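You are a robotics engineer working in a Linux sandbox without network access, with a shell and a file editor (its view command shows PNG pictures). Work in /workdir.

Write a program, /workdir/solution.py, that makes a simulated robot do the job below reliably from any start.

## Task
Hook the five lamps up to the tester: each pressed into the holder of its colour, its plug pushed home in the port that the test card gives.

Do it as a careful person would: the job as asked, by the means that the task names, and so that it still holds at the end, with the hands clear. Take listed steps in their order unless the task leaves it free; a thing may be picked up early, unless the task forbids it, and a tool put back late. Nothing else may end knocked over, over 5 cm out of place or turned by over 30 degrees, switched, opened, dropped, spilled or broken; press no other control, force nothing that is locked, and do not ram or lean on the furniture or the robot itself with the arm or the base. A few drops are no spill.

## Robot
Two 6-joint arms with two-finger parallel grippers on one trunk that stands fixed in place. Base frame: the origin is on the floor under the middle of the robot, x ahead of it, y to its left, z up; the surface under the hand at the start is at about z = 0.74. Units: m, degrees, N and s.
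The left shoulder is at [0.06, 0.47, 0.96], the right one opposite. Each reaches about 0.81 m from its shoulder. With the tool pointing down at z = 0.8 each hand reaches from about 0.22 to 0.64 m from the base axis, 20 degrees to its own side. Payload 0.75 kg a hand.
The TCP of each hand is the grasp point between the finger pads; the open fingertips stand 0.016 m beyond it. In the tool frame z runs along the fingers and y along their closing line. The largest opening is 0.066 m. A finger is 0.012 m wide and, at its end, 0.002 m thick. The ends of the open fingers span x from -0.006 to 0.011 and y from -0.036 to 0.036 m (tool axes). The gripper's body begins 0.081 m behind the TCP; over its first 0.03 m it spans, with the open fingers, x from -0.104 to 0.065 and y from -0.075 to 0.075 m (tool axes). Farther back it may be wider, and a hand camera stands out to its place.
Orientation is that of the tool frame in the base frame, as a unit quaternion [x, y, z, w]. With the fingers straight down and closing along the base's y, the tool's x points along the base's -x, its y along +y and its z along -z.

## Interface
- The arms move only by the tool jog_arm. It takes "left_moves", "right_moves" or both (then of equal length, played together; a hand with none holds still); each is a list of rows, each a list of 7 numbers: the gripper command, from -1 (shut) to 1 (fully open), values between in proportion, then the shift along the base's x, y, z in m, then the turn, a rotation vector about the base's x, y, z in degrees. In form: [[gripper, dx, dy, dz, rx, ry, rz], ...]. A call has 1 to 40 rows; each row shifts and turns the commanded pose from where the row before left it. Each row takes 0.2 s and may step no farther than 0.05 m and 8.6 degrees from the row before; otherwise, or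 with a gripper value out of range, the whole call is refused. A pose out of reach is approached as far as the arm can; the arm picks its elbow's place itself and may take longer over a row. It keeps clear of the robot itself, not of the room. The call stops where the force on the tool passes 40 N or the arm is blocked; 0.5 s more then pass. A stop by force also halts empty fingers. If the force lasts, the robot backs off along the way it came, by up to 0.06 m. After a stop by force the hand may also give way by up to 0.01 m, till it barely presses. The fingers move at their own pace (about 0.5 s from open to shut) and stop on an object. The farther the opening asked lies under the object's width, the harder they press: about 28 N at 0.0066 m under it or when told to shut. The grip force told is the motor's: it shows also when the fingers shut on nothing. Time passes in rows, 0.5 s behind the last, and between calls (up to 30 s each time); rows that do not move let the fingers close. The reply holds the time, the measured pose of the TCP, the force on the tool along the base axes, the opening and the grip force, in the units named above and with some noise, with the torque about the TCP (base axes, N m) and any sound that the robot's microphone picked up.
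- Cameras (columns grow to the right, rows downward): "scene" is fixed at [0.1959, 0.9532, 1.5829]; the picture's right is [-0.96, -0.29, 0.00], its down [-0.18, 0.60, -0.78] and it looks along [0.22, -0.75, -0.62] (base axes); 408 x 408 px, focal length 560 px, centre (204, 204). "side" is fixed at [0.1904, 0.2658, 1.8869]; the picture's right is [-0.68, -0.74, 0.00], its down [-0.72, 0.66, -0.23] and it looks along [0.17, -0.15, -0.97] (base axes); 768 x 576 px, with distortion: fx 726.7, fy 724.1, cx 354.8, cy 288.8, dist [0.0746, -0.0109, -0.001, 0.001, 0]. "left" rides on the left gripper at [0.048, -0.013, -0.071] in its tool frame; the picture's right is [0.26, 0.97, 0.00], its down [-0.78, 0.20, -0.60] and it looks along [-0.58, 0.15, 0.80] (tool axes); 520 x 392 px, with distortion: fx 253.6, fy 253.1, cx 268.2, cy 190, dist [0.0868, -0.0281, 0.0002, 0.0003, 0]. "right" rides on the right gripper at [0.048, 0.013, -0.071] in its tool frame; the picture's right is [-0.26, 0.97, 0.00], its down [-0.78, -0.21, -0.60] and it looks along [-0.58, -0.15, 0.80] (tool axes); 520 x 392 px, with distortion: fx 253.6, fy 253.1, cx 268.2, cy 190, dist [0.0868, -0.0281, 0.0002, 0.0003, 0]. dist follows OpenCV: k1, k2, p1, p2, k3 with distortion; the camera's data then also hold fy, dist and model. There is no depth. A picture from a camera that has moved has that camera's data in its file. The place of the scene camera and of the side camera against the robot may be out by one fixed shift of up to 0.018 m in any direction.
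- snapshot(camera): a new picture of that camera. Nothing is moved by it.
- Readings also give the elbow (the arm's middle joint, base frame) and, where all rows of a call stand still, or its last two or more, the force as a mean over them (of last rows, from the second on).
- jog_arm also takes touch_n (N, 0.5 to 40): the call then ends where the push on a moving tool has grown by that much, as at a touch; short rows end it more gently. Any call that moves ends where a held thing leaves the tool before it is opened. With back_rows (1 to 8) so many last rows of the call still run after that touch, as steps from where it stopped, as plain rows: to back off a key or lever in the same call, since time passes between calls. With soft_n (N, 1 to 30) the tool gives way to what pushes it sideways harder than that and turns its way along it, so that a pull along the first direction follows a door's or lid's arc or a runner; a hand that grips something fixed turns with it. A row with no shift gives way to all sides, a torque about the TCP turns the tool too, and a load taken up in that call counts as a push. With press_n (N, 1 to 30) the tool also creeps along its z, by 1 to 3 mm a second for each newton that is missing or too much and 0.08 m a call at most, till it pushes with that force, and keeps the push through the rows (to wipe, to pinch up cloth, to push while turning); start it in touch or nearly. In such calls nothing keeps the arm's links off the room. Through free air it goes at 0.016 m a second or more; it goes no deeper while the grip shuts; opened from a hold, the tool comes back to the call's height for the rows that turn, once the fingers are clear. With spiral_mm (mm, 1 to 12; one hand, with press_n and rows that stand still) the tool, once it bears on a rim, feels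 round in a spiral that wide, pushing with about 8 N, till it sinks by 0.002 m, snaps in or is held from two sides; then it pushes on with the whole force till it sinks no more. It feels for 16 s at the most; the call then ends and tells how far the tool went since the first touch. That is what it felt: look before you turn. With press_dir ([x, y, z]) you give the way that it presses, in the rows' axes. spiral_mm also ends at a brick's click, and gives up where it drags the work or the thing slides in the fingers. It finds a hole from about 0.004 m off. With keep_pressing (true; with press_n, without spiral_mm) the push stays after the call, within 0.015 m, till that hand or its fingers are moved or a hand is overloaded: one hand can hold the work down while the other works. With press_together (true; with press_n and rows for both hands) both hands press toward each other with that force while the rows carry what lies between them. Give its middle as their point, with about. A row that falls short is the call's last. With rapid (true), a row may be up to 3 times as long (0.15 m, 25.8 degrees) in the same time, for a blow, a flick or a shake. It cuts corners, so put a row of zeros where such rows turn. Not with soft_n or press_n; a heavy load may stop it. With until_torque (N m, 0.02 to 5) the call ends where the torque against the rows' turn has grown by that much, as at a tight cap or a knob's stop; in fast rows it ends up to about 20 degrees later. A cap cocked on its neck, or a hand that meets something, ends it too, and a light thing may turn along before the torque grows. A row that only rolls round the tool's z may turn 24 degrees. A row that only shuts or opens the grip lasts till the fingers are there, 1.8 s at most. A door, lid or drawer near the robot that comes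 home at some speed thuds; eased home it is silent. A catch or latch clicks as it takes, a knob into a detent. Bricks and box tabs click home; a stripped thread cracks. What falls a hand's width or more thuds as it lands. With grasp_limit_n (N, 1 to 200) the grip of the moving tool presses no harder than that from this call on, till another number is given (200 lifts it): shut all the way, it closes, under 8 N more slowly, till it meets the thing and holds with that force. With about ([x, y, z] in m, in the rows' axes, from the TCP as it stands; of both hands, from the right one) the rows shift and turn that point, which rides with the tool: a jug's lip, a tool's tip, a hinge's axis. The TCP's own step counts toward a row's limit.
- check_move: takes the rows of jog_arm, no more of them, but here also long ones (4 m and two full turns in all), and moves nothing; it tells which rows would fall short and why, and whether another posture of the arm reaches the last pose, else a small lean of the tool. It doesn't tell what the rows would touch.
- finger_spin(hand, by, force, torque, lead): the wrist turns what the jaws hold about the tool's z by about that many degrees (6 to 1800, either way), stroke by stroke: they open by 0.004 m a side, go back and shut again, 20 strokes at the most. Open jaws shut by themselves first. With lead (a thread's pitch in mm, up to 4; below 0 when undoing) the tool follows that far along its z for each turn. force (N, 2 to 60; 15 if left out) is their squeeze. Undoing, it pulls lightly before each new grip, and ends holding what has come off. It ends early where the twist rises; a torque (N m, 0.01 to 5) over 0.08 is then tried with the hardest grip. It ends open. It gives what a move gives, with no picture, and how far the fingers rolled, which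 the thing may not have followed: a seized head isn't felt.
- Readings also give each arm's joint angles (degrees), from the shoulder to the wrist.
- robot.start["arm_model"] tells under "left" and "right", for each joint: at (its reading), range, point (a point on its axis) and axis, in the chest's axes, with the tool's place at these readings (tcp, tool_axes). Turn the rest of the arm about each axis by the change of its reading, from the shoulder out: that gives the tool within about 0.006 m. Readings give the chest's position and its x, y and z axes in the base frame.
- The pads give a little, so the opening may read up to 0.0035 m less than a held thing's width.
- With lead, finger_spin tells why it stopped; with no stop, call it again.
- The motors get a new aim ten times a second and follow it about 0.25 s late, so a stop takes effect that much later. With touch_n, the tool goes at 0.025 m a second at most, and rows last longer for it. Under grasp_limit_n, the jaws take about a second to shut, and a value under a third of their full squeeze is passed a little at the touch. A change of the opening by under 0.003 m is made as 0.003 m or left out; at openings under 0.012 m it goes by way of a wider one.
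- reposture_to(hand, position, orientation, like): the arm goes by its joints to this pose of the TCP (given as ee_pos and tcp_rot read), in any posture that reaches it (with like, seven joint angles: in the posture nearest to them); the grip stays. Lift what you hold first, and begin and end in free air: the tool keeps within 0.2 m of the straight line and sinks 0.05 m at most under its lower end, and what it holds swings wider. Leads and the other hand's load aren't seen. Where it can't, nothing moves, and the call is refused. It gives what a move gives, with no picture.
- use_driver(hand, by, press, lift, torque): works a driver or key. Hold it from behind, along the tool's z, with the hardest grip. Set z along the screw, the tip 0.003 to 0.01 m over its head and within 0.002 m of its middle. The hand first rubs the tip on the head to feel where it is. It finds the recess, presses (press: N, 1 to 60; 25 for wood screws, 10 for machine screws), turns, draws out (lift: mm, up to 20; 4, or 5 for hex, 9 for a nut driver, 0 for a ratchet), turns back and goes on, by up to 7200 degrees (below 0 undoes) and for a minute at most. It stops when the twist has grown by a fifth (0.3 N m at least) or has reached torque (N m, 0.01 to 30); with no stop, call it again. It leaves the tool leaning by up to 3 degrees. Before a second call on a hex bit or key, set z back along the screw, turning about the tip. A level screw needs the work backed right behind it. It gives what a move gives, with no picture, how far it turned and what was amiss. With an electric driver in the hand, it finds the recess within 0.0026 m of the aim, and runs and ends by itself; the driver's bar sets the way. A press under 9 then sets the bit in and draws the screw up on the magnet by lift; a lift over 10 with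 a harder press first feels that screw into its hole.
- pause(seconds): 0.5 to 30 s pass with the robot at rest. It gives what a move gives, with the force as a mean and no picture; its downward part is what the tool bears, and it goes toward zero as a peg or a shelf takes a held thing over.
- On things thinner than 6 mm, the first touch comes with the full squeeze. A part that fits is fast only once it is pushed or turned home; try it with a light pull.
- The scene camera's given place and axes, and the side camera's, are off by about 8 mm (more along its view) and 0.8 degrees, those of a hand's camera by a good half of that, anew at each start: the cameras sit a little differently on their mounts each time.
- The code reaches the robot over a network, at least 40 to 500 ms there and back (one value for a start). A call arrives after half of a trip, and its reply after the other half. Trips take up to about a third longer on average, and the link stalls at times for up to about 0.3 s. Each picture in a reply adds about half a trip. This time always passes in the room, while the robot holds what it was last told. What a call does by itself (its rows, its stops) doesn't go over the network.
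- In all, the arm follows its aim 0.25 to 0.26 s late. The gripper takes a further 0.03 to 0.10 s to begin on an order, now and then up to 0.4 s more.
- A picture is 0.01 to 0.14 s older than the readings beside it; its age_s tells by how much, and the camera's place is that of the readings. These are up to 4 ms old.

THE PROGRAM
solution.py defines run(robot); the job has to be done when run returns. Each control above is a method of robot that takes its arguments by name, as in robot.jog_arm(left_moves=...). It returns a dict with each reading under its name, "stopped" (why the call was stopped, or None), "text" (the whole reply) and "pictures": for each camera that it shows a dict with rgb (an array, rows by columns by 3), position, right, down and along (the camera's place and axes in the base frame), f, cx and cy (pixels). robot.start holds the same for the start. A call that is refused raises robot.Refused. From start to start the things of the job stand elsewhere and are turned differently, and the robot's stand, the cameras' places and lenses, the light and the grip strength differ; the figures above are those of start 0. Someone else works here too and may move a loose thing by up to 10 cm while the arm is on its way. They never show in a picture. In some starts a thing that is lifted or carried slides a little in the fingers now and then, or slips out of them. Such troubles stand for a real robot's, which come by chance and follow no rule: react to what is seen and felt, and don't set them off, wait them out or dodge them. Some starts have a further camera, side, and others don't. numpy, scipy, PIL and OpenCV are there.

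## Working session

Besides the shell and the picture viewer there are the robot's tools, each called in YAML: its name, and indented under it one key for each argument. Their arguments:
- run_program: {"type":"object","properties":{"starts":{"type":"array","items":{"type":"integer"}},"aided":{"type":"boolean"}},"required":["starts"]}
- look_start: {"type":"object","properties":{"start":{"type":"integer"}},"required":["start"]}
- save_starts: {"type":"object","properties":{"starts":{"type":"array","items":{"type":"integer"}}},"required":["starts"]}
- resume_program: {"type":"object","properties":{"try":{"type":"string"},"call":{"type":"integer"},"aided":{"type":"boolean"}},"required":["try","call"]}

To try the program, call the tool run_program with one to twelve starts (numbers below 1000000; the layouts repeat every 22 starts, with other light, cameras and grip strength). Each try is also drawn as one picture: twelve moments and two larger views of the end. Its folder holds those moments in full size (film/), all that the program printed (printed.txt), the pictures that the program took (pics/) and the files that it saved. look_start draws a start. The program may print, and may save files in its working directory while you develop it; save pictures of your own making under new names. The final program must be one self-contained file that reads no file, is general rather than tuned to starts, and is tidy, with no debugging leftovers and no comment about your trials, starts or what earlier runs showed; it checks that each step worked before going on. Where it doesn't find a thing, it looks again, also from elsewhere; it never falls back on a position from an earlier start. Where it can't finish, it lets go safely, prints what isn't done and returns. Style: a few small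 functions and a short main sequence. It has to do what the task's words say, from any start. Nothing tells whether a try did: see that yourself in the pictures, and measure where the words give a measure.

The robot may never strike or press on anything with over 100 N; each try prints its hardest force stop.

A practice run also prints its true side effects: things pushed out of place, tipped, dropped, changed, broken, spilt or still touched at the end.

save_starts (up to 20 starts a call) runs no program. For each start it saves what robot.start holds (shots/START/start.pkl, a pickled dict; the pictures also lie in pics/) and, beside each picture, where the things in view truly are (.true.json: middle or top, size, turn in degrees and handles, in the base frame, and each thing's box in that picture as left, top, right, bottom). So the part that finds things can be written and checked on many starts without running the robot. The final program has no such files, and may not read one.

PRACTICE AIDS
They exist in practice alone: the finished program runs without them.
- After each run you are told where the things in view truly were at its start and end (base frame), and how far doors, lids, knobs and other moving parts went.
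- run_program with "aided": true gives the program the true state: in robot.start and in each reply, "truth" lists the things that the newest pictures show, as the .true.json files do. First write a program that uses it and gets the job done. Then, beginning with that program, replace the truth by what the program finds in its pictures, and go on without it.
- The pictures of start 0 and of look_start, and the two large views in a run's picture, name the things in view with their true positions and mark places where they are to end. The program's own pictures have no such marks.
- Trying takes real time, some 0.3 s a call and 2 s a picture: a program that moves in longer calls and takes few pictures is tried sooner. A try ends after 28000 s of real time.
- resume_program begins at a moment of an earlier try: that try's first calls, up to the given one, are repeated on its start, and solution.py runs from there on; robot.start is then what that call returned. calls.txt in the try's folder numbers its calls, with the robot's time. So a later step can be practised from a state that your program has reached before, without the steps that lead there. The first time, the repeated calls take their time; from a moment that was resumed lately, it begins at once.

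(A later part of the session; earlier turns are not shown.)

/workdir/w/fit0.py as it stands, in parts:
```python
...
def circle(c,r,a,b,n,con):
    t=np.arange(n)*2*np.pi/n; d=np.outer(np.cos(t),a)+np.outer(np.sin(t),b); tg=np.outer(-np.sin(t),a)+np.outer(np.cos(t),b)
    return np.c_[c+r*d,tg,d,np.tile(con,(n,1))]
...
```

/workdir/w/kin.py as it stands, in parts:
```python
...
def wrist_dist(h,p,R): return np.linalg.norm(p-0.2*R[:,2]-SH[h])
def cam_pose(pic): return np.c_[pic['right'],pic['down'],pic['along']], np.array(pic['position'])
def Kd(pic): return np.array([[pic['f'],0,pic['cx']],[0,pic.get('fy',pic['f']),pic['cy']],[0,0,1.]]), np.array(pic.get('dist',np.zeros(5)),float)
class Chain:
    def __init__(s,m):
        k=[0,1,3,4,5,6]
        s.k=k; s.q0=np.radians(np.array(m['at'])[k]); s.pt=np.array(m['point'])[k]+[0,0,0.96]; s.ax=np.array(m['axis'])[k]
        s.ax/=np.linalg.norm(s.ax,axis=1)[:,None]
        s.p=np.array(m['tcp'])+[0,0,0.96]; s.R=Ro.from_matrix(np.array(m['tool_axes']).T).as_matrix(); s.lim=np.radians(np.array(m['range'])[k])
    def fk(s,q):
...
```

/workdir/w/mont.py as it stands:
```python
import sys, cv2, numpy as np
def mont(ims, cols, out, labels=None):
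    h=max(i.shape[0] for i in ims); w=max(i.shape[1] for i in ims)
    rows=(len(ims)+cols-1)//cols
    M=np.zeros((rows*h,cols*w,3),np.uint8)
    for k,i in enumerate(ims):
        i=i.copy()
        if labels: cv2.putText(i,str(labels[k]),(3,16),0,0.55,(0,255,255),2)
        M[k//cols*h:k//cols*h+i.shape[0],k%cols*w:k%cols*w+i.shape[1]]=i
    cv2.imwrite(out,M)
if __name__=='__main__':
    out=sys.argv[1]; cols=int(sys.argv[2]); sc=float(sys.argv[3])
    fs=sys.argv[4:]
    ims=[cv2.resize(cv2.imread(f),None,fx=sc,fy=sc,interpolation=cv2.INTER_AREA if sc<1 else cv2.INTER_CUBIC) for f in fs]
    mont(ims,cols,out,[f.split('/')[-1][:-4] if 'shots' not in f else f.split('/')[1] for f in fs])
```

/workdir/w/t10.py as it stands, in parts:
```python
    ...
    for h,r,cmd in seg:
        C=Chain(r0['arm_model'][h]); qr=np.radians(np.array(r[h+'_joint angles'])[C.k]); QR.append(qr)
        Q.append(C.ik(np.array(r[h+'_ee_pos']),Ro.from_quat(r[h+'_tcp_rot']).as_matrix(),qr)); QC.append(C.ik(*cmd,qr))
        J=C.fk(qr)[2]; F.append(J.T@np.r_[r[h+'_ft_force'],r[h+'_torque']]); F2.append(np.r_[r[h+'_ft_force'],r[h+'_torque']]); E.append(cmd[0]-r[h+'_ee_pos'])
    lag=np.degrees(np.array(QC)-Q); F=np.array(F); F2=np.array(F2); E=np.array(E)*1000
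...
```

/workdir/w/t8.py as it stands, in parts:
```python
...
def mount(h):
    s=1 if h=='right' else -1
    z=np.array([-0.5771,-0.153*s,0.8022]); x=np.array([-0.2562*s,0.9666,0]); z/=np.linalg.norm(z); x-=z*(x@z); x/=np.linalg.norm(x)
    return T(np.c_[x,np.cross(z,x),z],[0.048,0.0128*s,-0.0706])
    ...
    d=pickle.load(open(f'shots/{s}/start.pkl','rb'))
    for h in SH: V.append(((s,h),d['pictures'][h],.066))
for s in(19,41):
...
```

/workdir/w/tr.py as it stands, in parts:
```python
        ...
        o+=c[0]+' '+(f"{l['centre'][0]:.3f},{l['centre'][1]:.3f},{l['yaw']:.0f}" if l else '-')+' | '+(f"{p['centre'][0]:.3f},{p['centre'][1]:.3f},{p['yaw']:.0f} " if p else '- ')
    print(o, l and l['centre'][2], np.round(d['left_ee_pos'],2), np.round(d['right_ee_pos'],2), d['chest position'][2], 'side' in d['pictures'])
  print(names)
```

```bash
cd /workdir
cat > w/core.py <<'E'
import cv2
import numpy as np
from scipy.spatial.transform import Rotation

X, Y, Z = np.eye(3)
inv = np.linalg.inv
norm = np.linalg.norm
DARK = -np.ones(3)


# ---------------------------------------------------------------- geometry

def pose(p=(0, 0, 0), R=np.eye(3)):
    M = np.eye(4)
    M[:3, :3], M[:3, 3] = R, p
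    return M


def turn(axes, *degrees):
    return pose(R=Rotation.from_euler(axes, np.squeeze(degrees), degrees=True).as_matrix())


def nudge(x):
    return pose(x[:3], Rotation.from_rotvec(x[3:]).as_matrix())


def gap(A, B):
    """The shift and the rotation vector (base axes) that lead from pose A to pose B."""
    return np.r_[B[:3, 3] - A[:3, 3], Rotation.from_matrix(B[:3, :3] @ A[:3, :3].T).as_rotvec()]


def place(M, points):
    return np.asarray(points) @ M[:3, :3].T + M[:3, 3]


def unit(v):
    return v / norm(v, axis=-1, keepdims=True)


def heading(v):
    return np.degrees(np.arctan2(v[1], v[0]))


def leaning(yaw, tilt):
    """A tool that points down, with its tip tilted towards the heading yaw and its camera behind."""
    return turn('ZY', yaw, 180 - tilt)


# ---------------------------------------------------------------- pictures and outlines

def sample(image, uv):
    return cv2.remap(image, uv.astype(np.float32), None, cv2.INTER_LINEAR, borderMode=cv2.BORDER_REPLICATE)


class View:
    """A hand camera's picture with the camera's pose."""

    def __init__(self, picture, camera):
        self.rgb = cv2.GaussianBlur(picture['rgb'].astype(np.float32), (0, 0), 0.7)
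        self.camera = camera
        self.f = np.array([picture['f'], picture.get('fy', picture['f'])])
        self.centre = np.array([picture['cx'], picture['cy']])
        self.dist = np.array(picture.get('dist', np.zeros(5)), float)
        self.free = np.ones(self.rgb.shape[:2], np.float32)

    def project(self, points):
        P = place(inv(self.camera), points)
        xy = P[..., :2] / np.maximum(P[..., 2:], 0.005)
        r2 = np.minimum((xy ** 2).sum(-1, keepdims=True), 2.5)
        k1, k2, p1, p2 = self.dist[:4]
        return (xy * (1 + k1 * r2 + k2 * r2 ** 2 + 2 * (xy @ [[p2], [p1]])) + r2 * [p2, p1]) * self.f + self.centre

    def rays(self, uv):
        K = np.array([[self.f[0], 0, self.centre[0]], [0, self.f[1], self.centre[1]], [0, 0, 1]])
        xy = cv2.undistortPoints(np.reshape(uv, (-1, 1, 2)).astype(float), K, self.dist)[:, 0]
        return unit(np.c_[xy, np.ones(len(xy))] @ self.camera[:3, :3].T)

    def on_level(self, uv, z):
        rays, eye = self.rays(uv), self.camera[:3, 3]
        return eye + rays * (z - eye[2]) / np.minimum(rays[:, 2:], -1e-3)

    def sees(self, uv):
        inside = ((uv > 2) & (uv < np.array(self.free.shape[::-1]) - 3)).all(-1)
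        return inside & (sample(self.free, uv.reshape(-1, 1, 2)).reshape(inside.shape) > 0.9)


def edge(points, outward, contrast):
    """Outline samples: place, direction, outward direction, and the colour inside less that outside."""
    points = np.asarray(points, float)
    return np.c_[(points[1:] + points[:-1]) / 2, unit(np.diff(points, axis=0)),
                 np.broadcast_to(outward, (len(points) - 1, 3)), np.tile(unit(np.asarray(contrast, float)), (len(points) - 1, 1))]


def line(a, b, outward, n, contrast):
    return edge(np.linspace(a, b, n + 1), outward, contrast)


def arc(centre, radius, a, b, n, contrast, span=(0, 360), outward=None):
    t = np.radians(np.linspace(*span, n + 1))
    d = np.outer(np.cos(t), a) + np.outer(np.sin(t), b)
    radius = radius / np.cos((t[1] - t[0]) / 2)
    return edge(centre + radius * d, d[1:] + d[:-1] if outward is None else outward, contrast)


def outline(view, model, M):
    """The samples of a model at pose M, with their pixels, their normals and whether they are in sight."""
    E = model(place(inv(M), view.camera[:3, 3]))
    uv, along, out = (view.project(place(M, E[:, :3] + d)) for d in (0, 1e-4 * E[:, 3:6], 1e-4 * E[:, 6:9]))
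    n = unit((along - uv)[:, ::-1] * [1, -1] + 1e-12)
    n *= np.where((n * (out - uv)).sum(1) < 0, -1, 1)[:, None]
    return E, uv, n, view.sees(uv)


def search(view, model, guess, sigma, rounds=(12, 8, 5, 3, 2)):
    """The rough pose, as a nudge of the guess, at which the model's outline shows the most contrast."""
    rng = np.random.default_rng(0)
    x, spread = np.zeros(6), np.diag(sigma ** 2)
    shade = np.log(view.rgb + 15) * 60
    for reach in rounds:
        E, _, n, _ = outline(view, model, guess @ nudge(x))
        xs = rng.multivariate_normal(x, spread, 1000)
        P = E[:, :3] @ Rotation.from_rotvec(xs[:, 3:]).as_matrix().transpose(0, 2, 1) + xs[:, None, :3]
        uv = view.project(place(guess, P))
        inside = ((uv > 2) & (uv < np.array(view.free.shape[::-1]) - 3)).all(-1) * sample(view.free, uv)
        score = sum(np.clip(((sample(shade, uv - k * n) - sample(shade, uv + k * n)) * E[:, 9:]).sum(2), -20, 80)
                    for k in (reach, reach / 2, reach / 4))
        best = xs[np.argsort(-(score * inside).sum(1))[:40]]
        x, spread = best[:15].mean(0), 1.5 * np.cov(best.T)
    return x


def nearest_edges(view, uv, n, contrast, reach):
    """How far along its normal each sample's edge lies in the picture (pixels), and how strong it is."""
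    s = np.arange(-reach - 1, reach + 1.01, 0.5)
    profile = (sample(view.rgb, uv[:, None] + s[:, None] * n[:, None]) * contrast[:, None]).sum(2)
    slope = profile[:, :-2] - profile[:, 2:]
    a, b, c = slope[:, :-2], slope[:, 1:-1], slope[:, 2:]
    merit = np.where((b >= a) & (b > c), np.minimum(b, 40) * np.exp(-0.5 * (s[2:-2] / reach) ** 2), 0)
    k, i = np.arange(len(uv)), merit.argmax(1)
    a, b, c = a[k, i], b[k, i], c[k, i]
    return s[2:-2][i] + 0.25 * (a - c) / np.minimum(a - 2 * b + c, -1e-6), b * (merit.max(1) > 0)


def fit(view, model, guess, sigma, rounds=(12, 8, 5, 3, 2)):
    """Lays a model's outline on the picture's edges. sigma is the doubt about the guess (m and degrees,
    in its own axes). Gives the pose, and how many samples found their edge of how many in sight."""
    sigma = np.r_[sigma[:3], np.radians(sigma[3:])]
    x = search(view, model, guess, sigma, rounds)
    for reach in (5, 3, 2, 2):
        E, uv, n, seen = outline(view, model, guess @ nudge(x))
        offset, strength = nearest_edges(view, uv, n, E[:, 9:], reach)
        found = uv + offset[:, None] * n
        trust = np.minimum(strength / 25, 1) * (seen & (strength > 5))

        def miss(x):
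            return ((view.project(place(guess @ nudge(x), E[:, :3])) - found) * n).sum(1)

        for _ in range(4):
            r = miss(x)
            J = np.stack([(miss(x + d) - r) / 1e-5 for d in 1e-5 * np.eye(6)], 1)
            w = trust / (1 + (5 * r / reach) ** 2)
            x = x - np.linalg.solve(J.T @ (J * w[:, None]) + np.diag(sigma ** -2), J.T @ (w * r) + x / sigma ** 2)
    return guess @ nudge(x), int(((trust > 0) & (abs(miss(x)) < 1.2)).sum()), int(seen.sum())


def finger_model(opening):
    parts = []
    for s in (-1, 1):
        a, b = np.array([0.0085, s * (opening / 2 + 0.0006), 0.018]), np.array([-0.0016, s * (opening / 2 + 0.0003), 0.0172])
        parts += [line(a, b, [0, -s, 1], 8, DARK), line(a, a + [0.0059, s * 0.0136, -0.03], X, 25, DARK),
                  line(b, b + [-0.018, s * 0.005, -0.05], [-1, -s, 0], 25, DARK)]
    return lambda eye: np.vstack(parts)


PAINT = {'orange': (245, 150, 35), 'red': (200, 40, 40), 'white': (225, 232, 235), 'blue': (40, 90, 215), 'green': (40, 160, 70)}
CASE = np.array([85, 98, 118.])
PITCH = 0.0488


def holder(k):
    return np.array([0.0005, (2 - k) * PITCH, 0])


def port(k):
    return np.array([-0.055, (2 - k) * PITCH, -0.03])


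def tester_model(colours):
    parts = [line([-0.0572, -0.125, -0.055], [-0.0572, 0.125, -0.055], [-1, 0, -1], 60, DARK),
             line([0.0545, -0.125, 0], [0.0545, 0.125, 0], [1, 0, 1], 40, DARK)]
    for k, colour in enumerate(colours):
        parts += [arc(holder(k), 0.0184, X, Y, 32, PAINT[colour] - CASE), arc(holder(k), 0.0041, X, Y, 12, DARK)]

    def model(eye):
        ends = [line([-0.05, s * 0.1302, 0], [0.05, s * 0.1302, 0], s * Y, 15, DARK) for s in (-1, 1) if s * eye[1] < 0.12]
        return np.vstack(parts + ends)
    return model


# ---------------------------------------------------------------- arms

class Arm:
    PLAY = np.radians([0.25, 0.75, 0.5])    # how far friction holds the three big joints behind their aim
    GIVE = np.radians(0.37)                 # and how far they give for each N m

    def __init__(self, robot, side):
        self.robot, self.side = robot, side
        model, used = robot.start['arm_model'][side], [0, 1, 3, 4, 5, 6]
        chest = np.array(robot.start['chest position'])
        self.used, self.zero = used, np.radians(model['at'])[used]
        self.limits = np.radians(model['range'])[used]
        self.points, self.axes = np.array(model['point'])[used] + chest, unit(np.array(model['axis'])[used])
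        self.tool = pose(model['tcp'] + chest, Rotation.from_matrix(np.transpose(model['tool_axes'])).as_matrix())
        self.shoulder = self.points[1]
        self.grip = 1.0
        self.note(robot.start)
        self.mount = inv(self.pose) @ self.camera_of(robot.start['pictures'][side])
        self.offset = np.eye(4)

    def note(self, reply):
        get = lambda name: np.array(reply[f'{self.side}_{name}'])
        self.pose = pose(get('ee_pos'), Rotation.from_quat(get('tcp_rot')).as_matrix())
        self.joints, self.force, self.opening = np.radians(get('joint angles'))[self.used], get('ft_force'), float(get('opening'))
        self.reply = reply
        return reply

    @staticmethod
    def camera_of(picture):
        return pose(picture['position'], Rotation.from_matrix(np.c_[picture['right'], picture['down'], picture['along']]).as_matrix())

    def forward(self, q):
        M, axes, points = np.eye(4), [], []
        for axis, point, R in zip(self.axes, self.points, Rotation.from_rotvec(self.axes * (q - self.zero)[:, None]).as_matrix()):
            axes.append(M[:3, :3] @ axis)
            points.append(place(M, point))
            M = M @ pose(point - R @ point, R)
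        M = M @ self.tool
        return M, np.r_[np.cross(axes, M[:3, 3] - np.array(points)).T, np.transpose(axes)]

    def jog(self, rows, **options):
        return self.note(self.robot.jog_arm(**{self.side + '_moves': [[self.grip, *map(float, r)] for r in rows]}, **options))

    def shift(self, step, speed=0.03, **options):
        """Shifts and turns the aim (m and radians, base axes) in even rows."""
        n = int(max(norm(step[:3]) / speed, np.degrees(norm(step[3:])) / 7)) + 1
        for first in range(0, n, 40):
            reply = self.jog([np.r_[step[:3], np.degrees(step[3:])] / n] * min(40, n - first), **options)
        return reply

    def slack(self, step):
        """What the aim has to move beyond a step, for the joints to overcome their friction."""
        M, J = self.forward(self.joints)
        wish = np.linalg.lstsq(J, step, rcond=None)[0][:3]
        load = (J.T @ np.r_[self.force, np.cross(-0.2 * M[:3, 2], self.force)])[:3] - [0, 0.55, 0.2]
        lag = np.clip(-self.GIVE * load, -self.PLAY, self.PLAY)
        return J[:, :3] @ ((np.sign(wish) * self.PLAY - lag) * np.minimum(abs(wish) / np.radians(0.15), 1))

    def go(self, target, within=0.004, speed=0.03, tries=8):
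        """Moves straight to a pose, and corrects until the readings are that near it."""
        for i in range(tries):
            step = gap(self.pose, target)
            if norm(step[:3]) < within and np.degrees(norm(step[3:])) < 0.5 + 400 * within:
                return True
            if self.shift(step + (self.slack(step) if norm(step[:3]) < 0.06 else 0), speed)['stopped']:
                return False
        return False

    def set_opening(self, opening):
        self.grip = float(np.clip(opening / 0.033 - 1, -1, 1))
        self.jog([np.zeros(6)])

    def look(self):
        picture = self.robot.snapshot(camera=self.side)['pictures'][self.side]
        return self.view_of(picture)

    def view_of(self, picture):
        view = View(picture, self.camera_of(picture) @ self.offset)
        view.tool = self.camera_of(picture) @ inv(self.mount)
        mask = np.ones(view.free.shape, np.uint8)
        for s in (-1, 1):
            y = self.opening / 2 - 0.001
            hull = np.array([[0.010, y, 0.019], [-0.003, y, 0.019], [-0.022, y + 0.005, -0.035], [-0.03, y + 0.005, -0.07],
                             [0.0, y + 0.04, -0.05], [0.022, y + 0.036, -0.04], [0.026, y + 0.03, -0.03], [0.017, y + 0.016, -0.012]]) * [1, s, 1]
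            cv2.fillConvexPoly(mask, cv2.convexHull(view.project(place(view.tool, hull)).astype(np.int32)), 0)
        view.free = mask.astype(np.float32)
        return view

    def calibrate(self, picture):
        """Finds where the camera truly sits on the gripper, from where the fingers show."""
        view = View(picture, self.camera_of(picture))
        fingers, hits, _ = fit(view, finger_model(self.opening), view.camera, np.zeros(6)) if 0 else (None, 0, 0)
        tool = view.camera @ inv(self.mount)
        pivot = pose(self.mount[:3, 3])
        model = finger_model(self.opening)
        fingers, hits, _ = fit(view, lambda eye: model(eye) - np.r_[self.mount[:3, 3], np.zeros(9)], tool @ pivot, [0.005] * 3 + [0.25] * 3)
        self.offset = inv(self.mount) @ inv(fingers @ inv(pivot)) @ view.camera
        return hits
E
cat > w/dev.py <<'E'
import sys, pickle
sys.path.insert(0,'/workdir/w')
from core import *
np.set_printoptions(precision=4,suppress=True,linewidth=200)
LOG=open('log.txt','w')
def say(*a): print(*a,file=LOG,flush=True)
def draw(view,model,M,im=None,z=1):
    if im is None: im=cv2.resize(np.clip(view.rgb,0,255).astype(np.uint8)[...,::-1],None,fx=z,fy=z,interpolation=cv2.INTER_CUBIC).copy()
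    E,uv,n,seen=outline(view,model,M); off,st=nearest_edges(view,uv,n,E[:,9:],2)
    for p,s,o,t in zip(uv,seen,off,st):
        cv2.circle(im,tuple(np.clip((p+.5)*z-.5,-99,9999).round().astype(int).tolist()),1,(128,128,128) if not s else (0,255,0) if abs(o)<1.2 and t>5 else (0,0,255),-1)
    return im
def truth(robot_reply): return {t['name']:t for t in robot_reply.get('truth',[])}
E
cat > solution.py <<'E'
import sys; sys.path.insert(0,'/workdir/w')
from dev import *
def run(robot):
    A={h:Arm(robot,h) for h in ('left','right')}
    for h,a in A.items(): say(h,a.calibrate(robot.start['pictures'][h]),(a.mount@a.offset)[:3,3]-a.mount[:3,3])
    V=[]
    def look(a,tag):
        r=robot.snapshot(camera=a.side); v=a.view_of(r['pictures'][a.side]); v.raw=r['pictures'][a.side]['rgb']; V.append((tag,v,truth(r),a.opening)); return v
    def go(a,M,within=0.004,**k):
        t=a.reply['time']; ok=a.go(M,within,**k); say('go',ok,round(a.reply['time']-t,1),(gap(a.pose,M)[:3]*1000).round(1),np.degrees(gap(a.pose,M)[3:]).round(1),a.force,a.reply['stopped'])
    L,R=A['left'],A['right']
    go(L,pose([0.3,0.4,1.0])@leaning(0,0))
    W=pose([0.504,-0.041,0.795])@turn('Z',-12); tm=tester_model(list(PAINT))
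    go(R,pose([0.45,-0.13,0.92])@leaning(10,10)); v=look(R,'tester'); Ws,h,n=fit(v,tm,W,[.02]*3+[3]*3); say(h,n,gap(W,Ws))
    lamp=place(Ws@inv(W),[0.536,-0.327,0.762])
    G=pose(lamp+[0,0,0.027])@leaning(15,25)
    go(R,pose([0,0,0.09])@G); look(R,'above')
    R.set_opening(0.045)
    go(R,pose([0,0,0.045])@G,0.001); look(R,'hover')
    go(R,pose([0,0,0.02])@G,0.001); look(R,'hover2')
    go(R,G,0.001); look(R,'around')
    R.set_opening(0); say(R.reply['text']); look(R,'held')
    go(R,pose([0,0,0.025])@G,speed=0.01); look(R,'lift'); say(R.opening)
    go(R,pose([-0.06,0,0.09])@G); look(R,'lift2')
    H=Ws@pose(holder(3)+[0,0,0.027])@leaning(45,25)
    go(R,pose([0,0,0.07])@H); look(R,'over'); 
    go(R,pose([0,0,0.035])@H,0.001); look(R,'over2');
    go(R,pose([0,0,0.02])@H,0.001); look(R,'over3'); robot.snapshot(camera='side')
    pickle.dump(V,open('views.pkl','wb'))
E
```

```text
(no output)
```

run_program:
  starts: [19]
  aided: true

```text
start 19: the program ran to its end; ended at 43 s after 52 calls; force stops 0; side effects: lamp blue is still touched; picture: runs/006_start19/film.png
truly, at the start (base frame, m): orange lamp lead middle [0.378, 0.119, 0.747]; orange plate lamp middle [0.514, 0.155, 0.774], turned -97.0 degrees; orange lamp plug middle [0.322, -0.025, 0.746], turned -98.0 degrees; red lamp lead middle [0.383, -0.247, 0.747]; red plate lamp middle [0.536, -0.272, 0.774], turned -90.0 degrees; red lamp plug middle [0.311, -0.126, 0.746], turned -97.0 degrees; white lamp lead middle [0.361, 0.275, 0.747]; white plate lamp middle [0.526, 0.264, 0.774], turned -97.0 degrees; white lamp plug middle [0.238, 0.206, 0.746], turned 56.0 degrees; blue lamp lead middle [0.37, -0.319, 0.747]; blue plate lamp middle [0.536, -0.327, 0.774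], turned -90.0 degrees; blue lamp plug middle [0.256, -0.236, 0.746], turned 123.0 degrees; green lamp lead middle [0.365, 0.202, 0.747]; green plate lamp middle [0.52, 0.209, 0.774], turned -97.0 degrees; green lamp plug middle [0.28, 0.091, 0.746], turned -89.0 degrees; lamp tester middle [0.504, -0.041, 0.768], turned -102.0 degrees
truly, at the end (base frame, m): orange lamp lead middle [0.378, 0.119, 0.747]; orange plate lamp middle [0.514, 0.155, 0.774], turned -97.0 degrees; orange lamp plug middle [0.322, -0.025, 0.746], turned -98.0 degrees; red lamp lead middle [0.382, -0.247, 0.747]; red plate lamp middle [0.535, -0.273, 0.774], turned -93.0 degrees; red lamp plug middle [0.311, -0.126, 0.746], turned -82.0 degrees; white lamp lead middle [0.361, 0.275, 0.747]; white plate lamp middle [0.526, 0.264, 0.774], turned -97.0 degrees; white lamp plug middle [0.238, 0.206, 0.746], turned 56.0 degrees; blue lamp lead middle [0.378, -0.183, 0.763]; blue plate lamp middle [0.491, -0.092, 0.823], turned -72.0 degrees; blue lamp plug middle [0.257, -0.231, 0.746], turned 135.0 degrees; green lamp lead middle [0.365, 0.202, 0.747]; green plate lamp middle [0.52, 0.209, 0.774], turned -97.0 degrees; green lamp plug middle [0.28, 0.091, 0.746], turned -89.0 degrees; lamp tester middle [0.504, -0.041, 0.768], turned -102.0 degrees
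```

```bash
cd /workdir; cat runs/006_start19/log.txt | grep -v -E "^(left_|chest|right_(elb|joi|tcp|tor))"; cat > w/v.py <<'E'
import sys; sys.path.insert(0,'/workdir/w')
import pickle,cv2,numpy as np
from mont import mont
V=pickle.load(open(sys.argv[1]+'/views.pkl','rb')); sc=float(sys.argv[2]); cols=int(sys.argv[3])
idx=[int(a) for a in sys.argv[4:]] or range(len(V))
g=lambda im:(255*(im/255.)**.75).astype(np.uint8)
mont([cv2.resize(g(V[i][1].raw[...,::-1]),None,fx=sc,fy=sc,interpolation=cv2.INTER_AREA if sc<1 else cv2.INTER_CUBIC) for i in idx],cols,'/workdir/w/m2.png',[f'{i} {V[i][0]}' for i in idx])
E
python3 w/v.py runs/006_start19 1 3 2 3 4 5 6 7 8 9 10
```

```text
left 113 [-0.0093  0.0069  0.0126]
right 116 [-0.0006 -0.0001  0.0026]
go True 3.8 [ 0.3 -0.3 -0.7] [-0.  -0.   0.6] [ 3.2 -0.2  3.8] None
go True 5.8 [-1.9  1.   2.8] [ 0.1 -0.2 -0.1] [-10.2  -9.8  -2.2] None
172 187 [ 0.0021 -0.0007 -0.0062 -0.0186 -0.0107  0.0148]
go True 3.6 [-1.  -0.4 -1.7] [-0.3 -0.1 -0.2] [11.2  3.5 -3.1] None
go False 6.6 [ 1.5 -3.1 -0. ] [-0.1 -0.1 -0.4] [ 2.3  1.4 -3.6] None
go True 4.5 [-0.6 -0.3 -0.3] [ 0.1  0.1 -0.4] [-0.6 -0.6 -5.8] None
go True 1.1 [ 0.1  0.8 -0.4] [0.  0.  0.1] [ 3.4 -0.6  3.8] None
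time: 23.8
right_ee_pos: [0.5426, -0.3283, 0.7886]
right_ft_force: [2.0, -1.4, 4.3]
right_mean force: [2.36, -0.32, 4.03]
right_opening: 0.0193
right_grasp_force: 26.0
right joints allow a turn about the tool's z of: [170.0, -180.0]
go True 1.7 [-1.6 -1.4  0.3] [-0.2 -0.2  0.2] [-1.1  0.2 -6.5] None
0.0193
go True 2.2 [1.4 1.  0.2] [ 0.3  0.1 -0. ] [10.8  2.4 -2.2] None
go True 3.4 [-0.1  0.2  1. ] [-0.1 -0.1 -0.1] [-11.5  -9.8   0. ] None
go False 7.0 [-0.1 -0.6  0.1] [ 0.1 -0.3 -0.1] [11.5  9.6 -3.9] None
go True 4.2 [ 0.  -0.4 -0.1] [ 0.1  0.3 -0.5] [ 9.6  9.5 -2.6] None
```

View /workdir/w/m2.png

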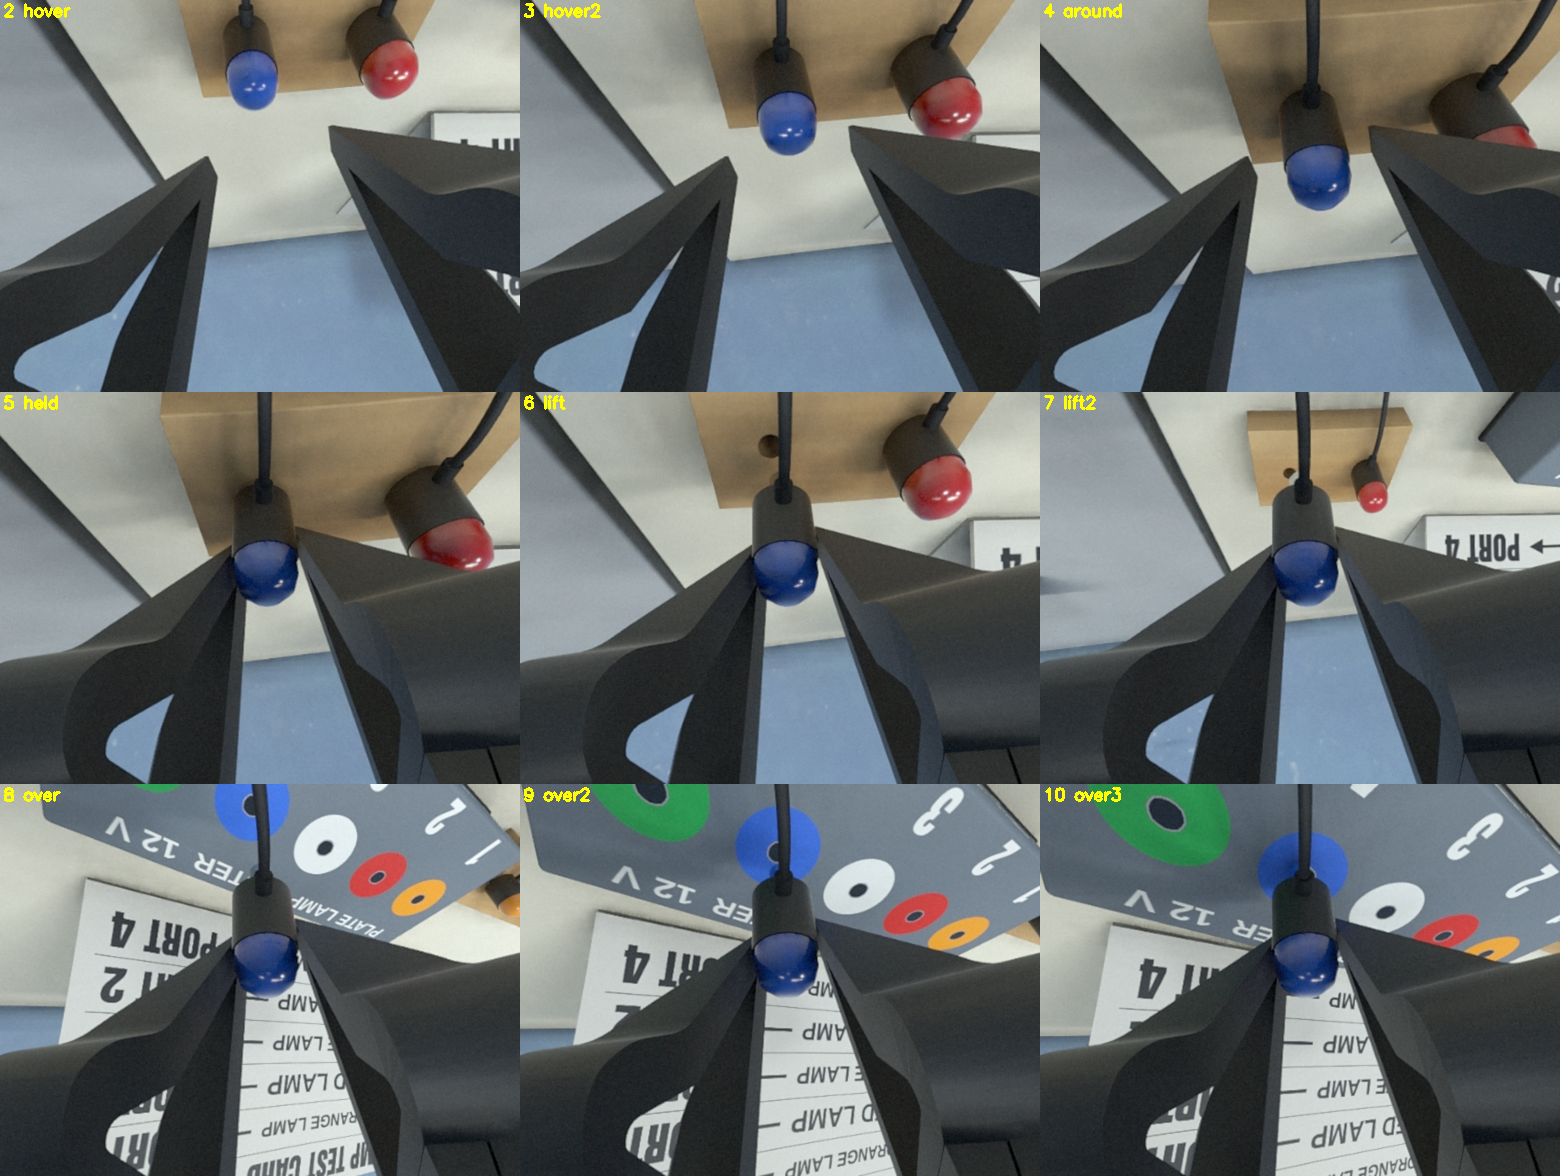

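```bash
cd /workdir
cat > w/shape.py <<'E'
import sys; sys.path.insert(0,'/workdir/w')
from dev import *
from mont import mont
from scipy.optimize import least_squares
def learn(items,factory,g0,sigma,rounds=3):
    """items: (view,M,colour)"""
    g=np.array(g0,float); Ms=[M for v,M,c in items]
    for rnd in range(rounds):
        O=[]
        for i,(v,M,c) in enumerate(items):
            m=factory(c,g); Ms[i],h,n=fit(v,m,M,sigma)
            E,uv,nn,seen=outline(v,m,Ms[i]); off,st=nearest_edges(v,uv,nn,E[:,9:],3); ok=seen&(st>6)
            O.append((uv+off[:,None]*nn,nn,ok,np.minimum(st/25,1)/(1+off**2)))
        def rr(g):
            o=[]
            for (v,M0,c),M,(tg,nn,ok,w) in zip(items,Ms,O):
                E=factory(c,g)(place(inv(M),v.camera[:3,3])); s=np.r_[sigma[:3],np.radians(sigma[3:])]
                f=lambda x:np.r_[(((v.project(place(M@nudge(x),E[:,:3]))-tg)*nn).sum(1)*np.sqrt(w))[ok],x/s]
                r=f(np.zeros(6)); J=np.stack([(f(e*1e-5)-r)/1e-5 for e in np.eye(6)],1); o.append(r-J@np.linalg.lstsq(J,r,rcond=None)[0])
            return np.concatenate(o+[(g-g0)/0.003])
        r=least_squares(rr,g,x_scale=1e-3); g=r.x; print((g*1000).round(2),r.fun.std().round(3))
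    return g,Ms
E
cat > w/t11.py <<'E'
from shape import *
TABLE=np.array([190,185,165.])
def lamp(colour,g):
    hb,rd,top=g; r=0.0105; zc=top-rd; paint=np.array(PAINT[colour],float); tint=paint-TABLE if colour=='white' else paint-paint.mean()
    def model(eye):
        a=unit(eye*[1,1,0]); b=np.cross(Z,a); half=np.degrees(np.arccos(min(r/norm(eye[:2]),1)))
        parts=[arc(0*Z,r,a,b,20,DARK,(-half,half),a-Z),arc(hb*Z,rd,a,b,20,paint,(-half,half),a-Z)]
        for s in(-1,1):
            d=a*np.cos(np.radians(half))+s*b*np.sin(np.radians(half))
            parts+=[line(r*d,r*d+hb*Z,d,12,DARK),line(rd*d+hb*Z,rd*d+zc*Z,d,4,tint)]
        e=eye-zc*Z; k=rd/norm(e)
        parts.append(arc(zc*Z+k*k*e,rd*np.sqrt(1-k*k),np.cross(unit(e),b),b,24,tint,(-85,85)))
        return np.vstack(parts)
    return model
V=pickle.load(open('../runs/006_start19/views.pkl','rb'))
it=[]
for i in (2,3,4): it+=[(V[i][1],pose([0.5426,-0.3283,0.762]),'blue'),(V[i][1],pose([0.5426,-0.2733,0.762]),'red')][:2 if i<4 else 1]
G=leaning(15,25); held=inv(G)@pose([0,0,-0.027])
for i in range(5,11): it.append((V[i][1],V[i][1].tool@held,'blue'))
g,Ms=learn(it,lamp,[0.02,0.0098,0.038],[.005]*3+[2,2,.1])
for (v,M0,c),M in zip(it,Ms): print(c,M[:3,3]*1000,np.degrees(M[:3,2])[:2].round(1),(inv(v.tool)@M)[:3,3]*1000,np.degrees((inv(v.tool@held)@M)[:2,2]).round(1))
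mont([draw(v,lamp(c,g),M,z=2.5)[0:560,450:1150] for (v,_,c),M in list(zip(it,Ms))[::2]],3,'m2.png')
E
cd w; python3 t11.py
```

```text
[21.47  9.76 37.73] 0.261
[21.98  9.81 37.66] 0.25
[22.24  9.82 37.67] 0.25
blue [ 536.9273 -327.5317  759.6485] [1.7 1. ] [35.7463 -1.52   64.7911] [1.6 1. ]
red [ 536.4165 -271.0377  758.0468] [1.9 2.4] [23.2494 53.0693 72.4221] [1.8 2.4]
blue [ 536.8909 -326.7412  760.2685] [2.1 1. ] [26.5906  2.4047 41.0997] [2.2 1. ]
red [ 535.441  -271.3326  760.5041] [1.7 2.3] [14.4158 56.2138 46.4502] [1.8 2.3]
blue [ 536.5106 -326.5815  761.0427] [2.6 1.2] [16.6557  3.205  22.5487] [2.6 1.1]
blue [ 536.7262 -328.8106  761.6146] [ 2.9 -2.3] [16.7214  0.7027 21.8129] [ 3.  -2.4]
blue [ 538.5363 -326.8747  786.3728] [ 2.9 -2.8] [16.7048  0.8084 21.6697] [ 2.8 -2.6]
blue [ 475.7061 -329.6639  851.8328] [ 2.6 -2.5] [16.6882  0.8055 21.6289] [ 2.7 -2.8]
blue [492.3891 -91.654  858.4888] [ 3.1 -0.4] [16.629   0.7336 22.127 ] [ 3.  -2.6]
blue [492.5924 -91.6459 823.9489] [3.1 0.3] [16.4312  0.4539 22.6708] [ 3.1 -2. ]
blue [492.5211 -92.2198 809.433 ] [2.8 0.4] [16.5569  0.5368 22.3969] [ 3.1 -2.1]
```

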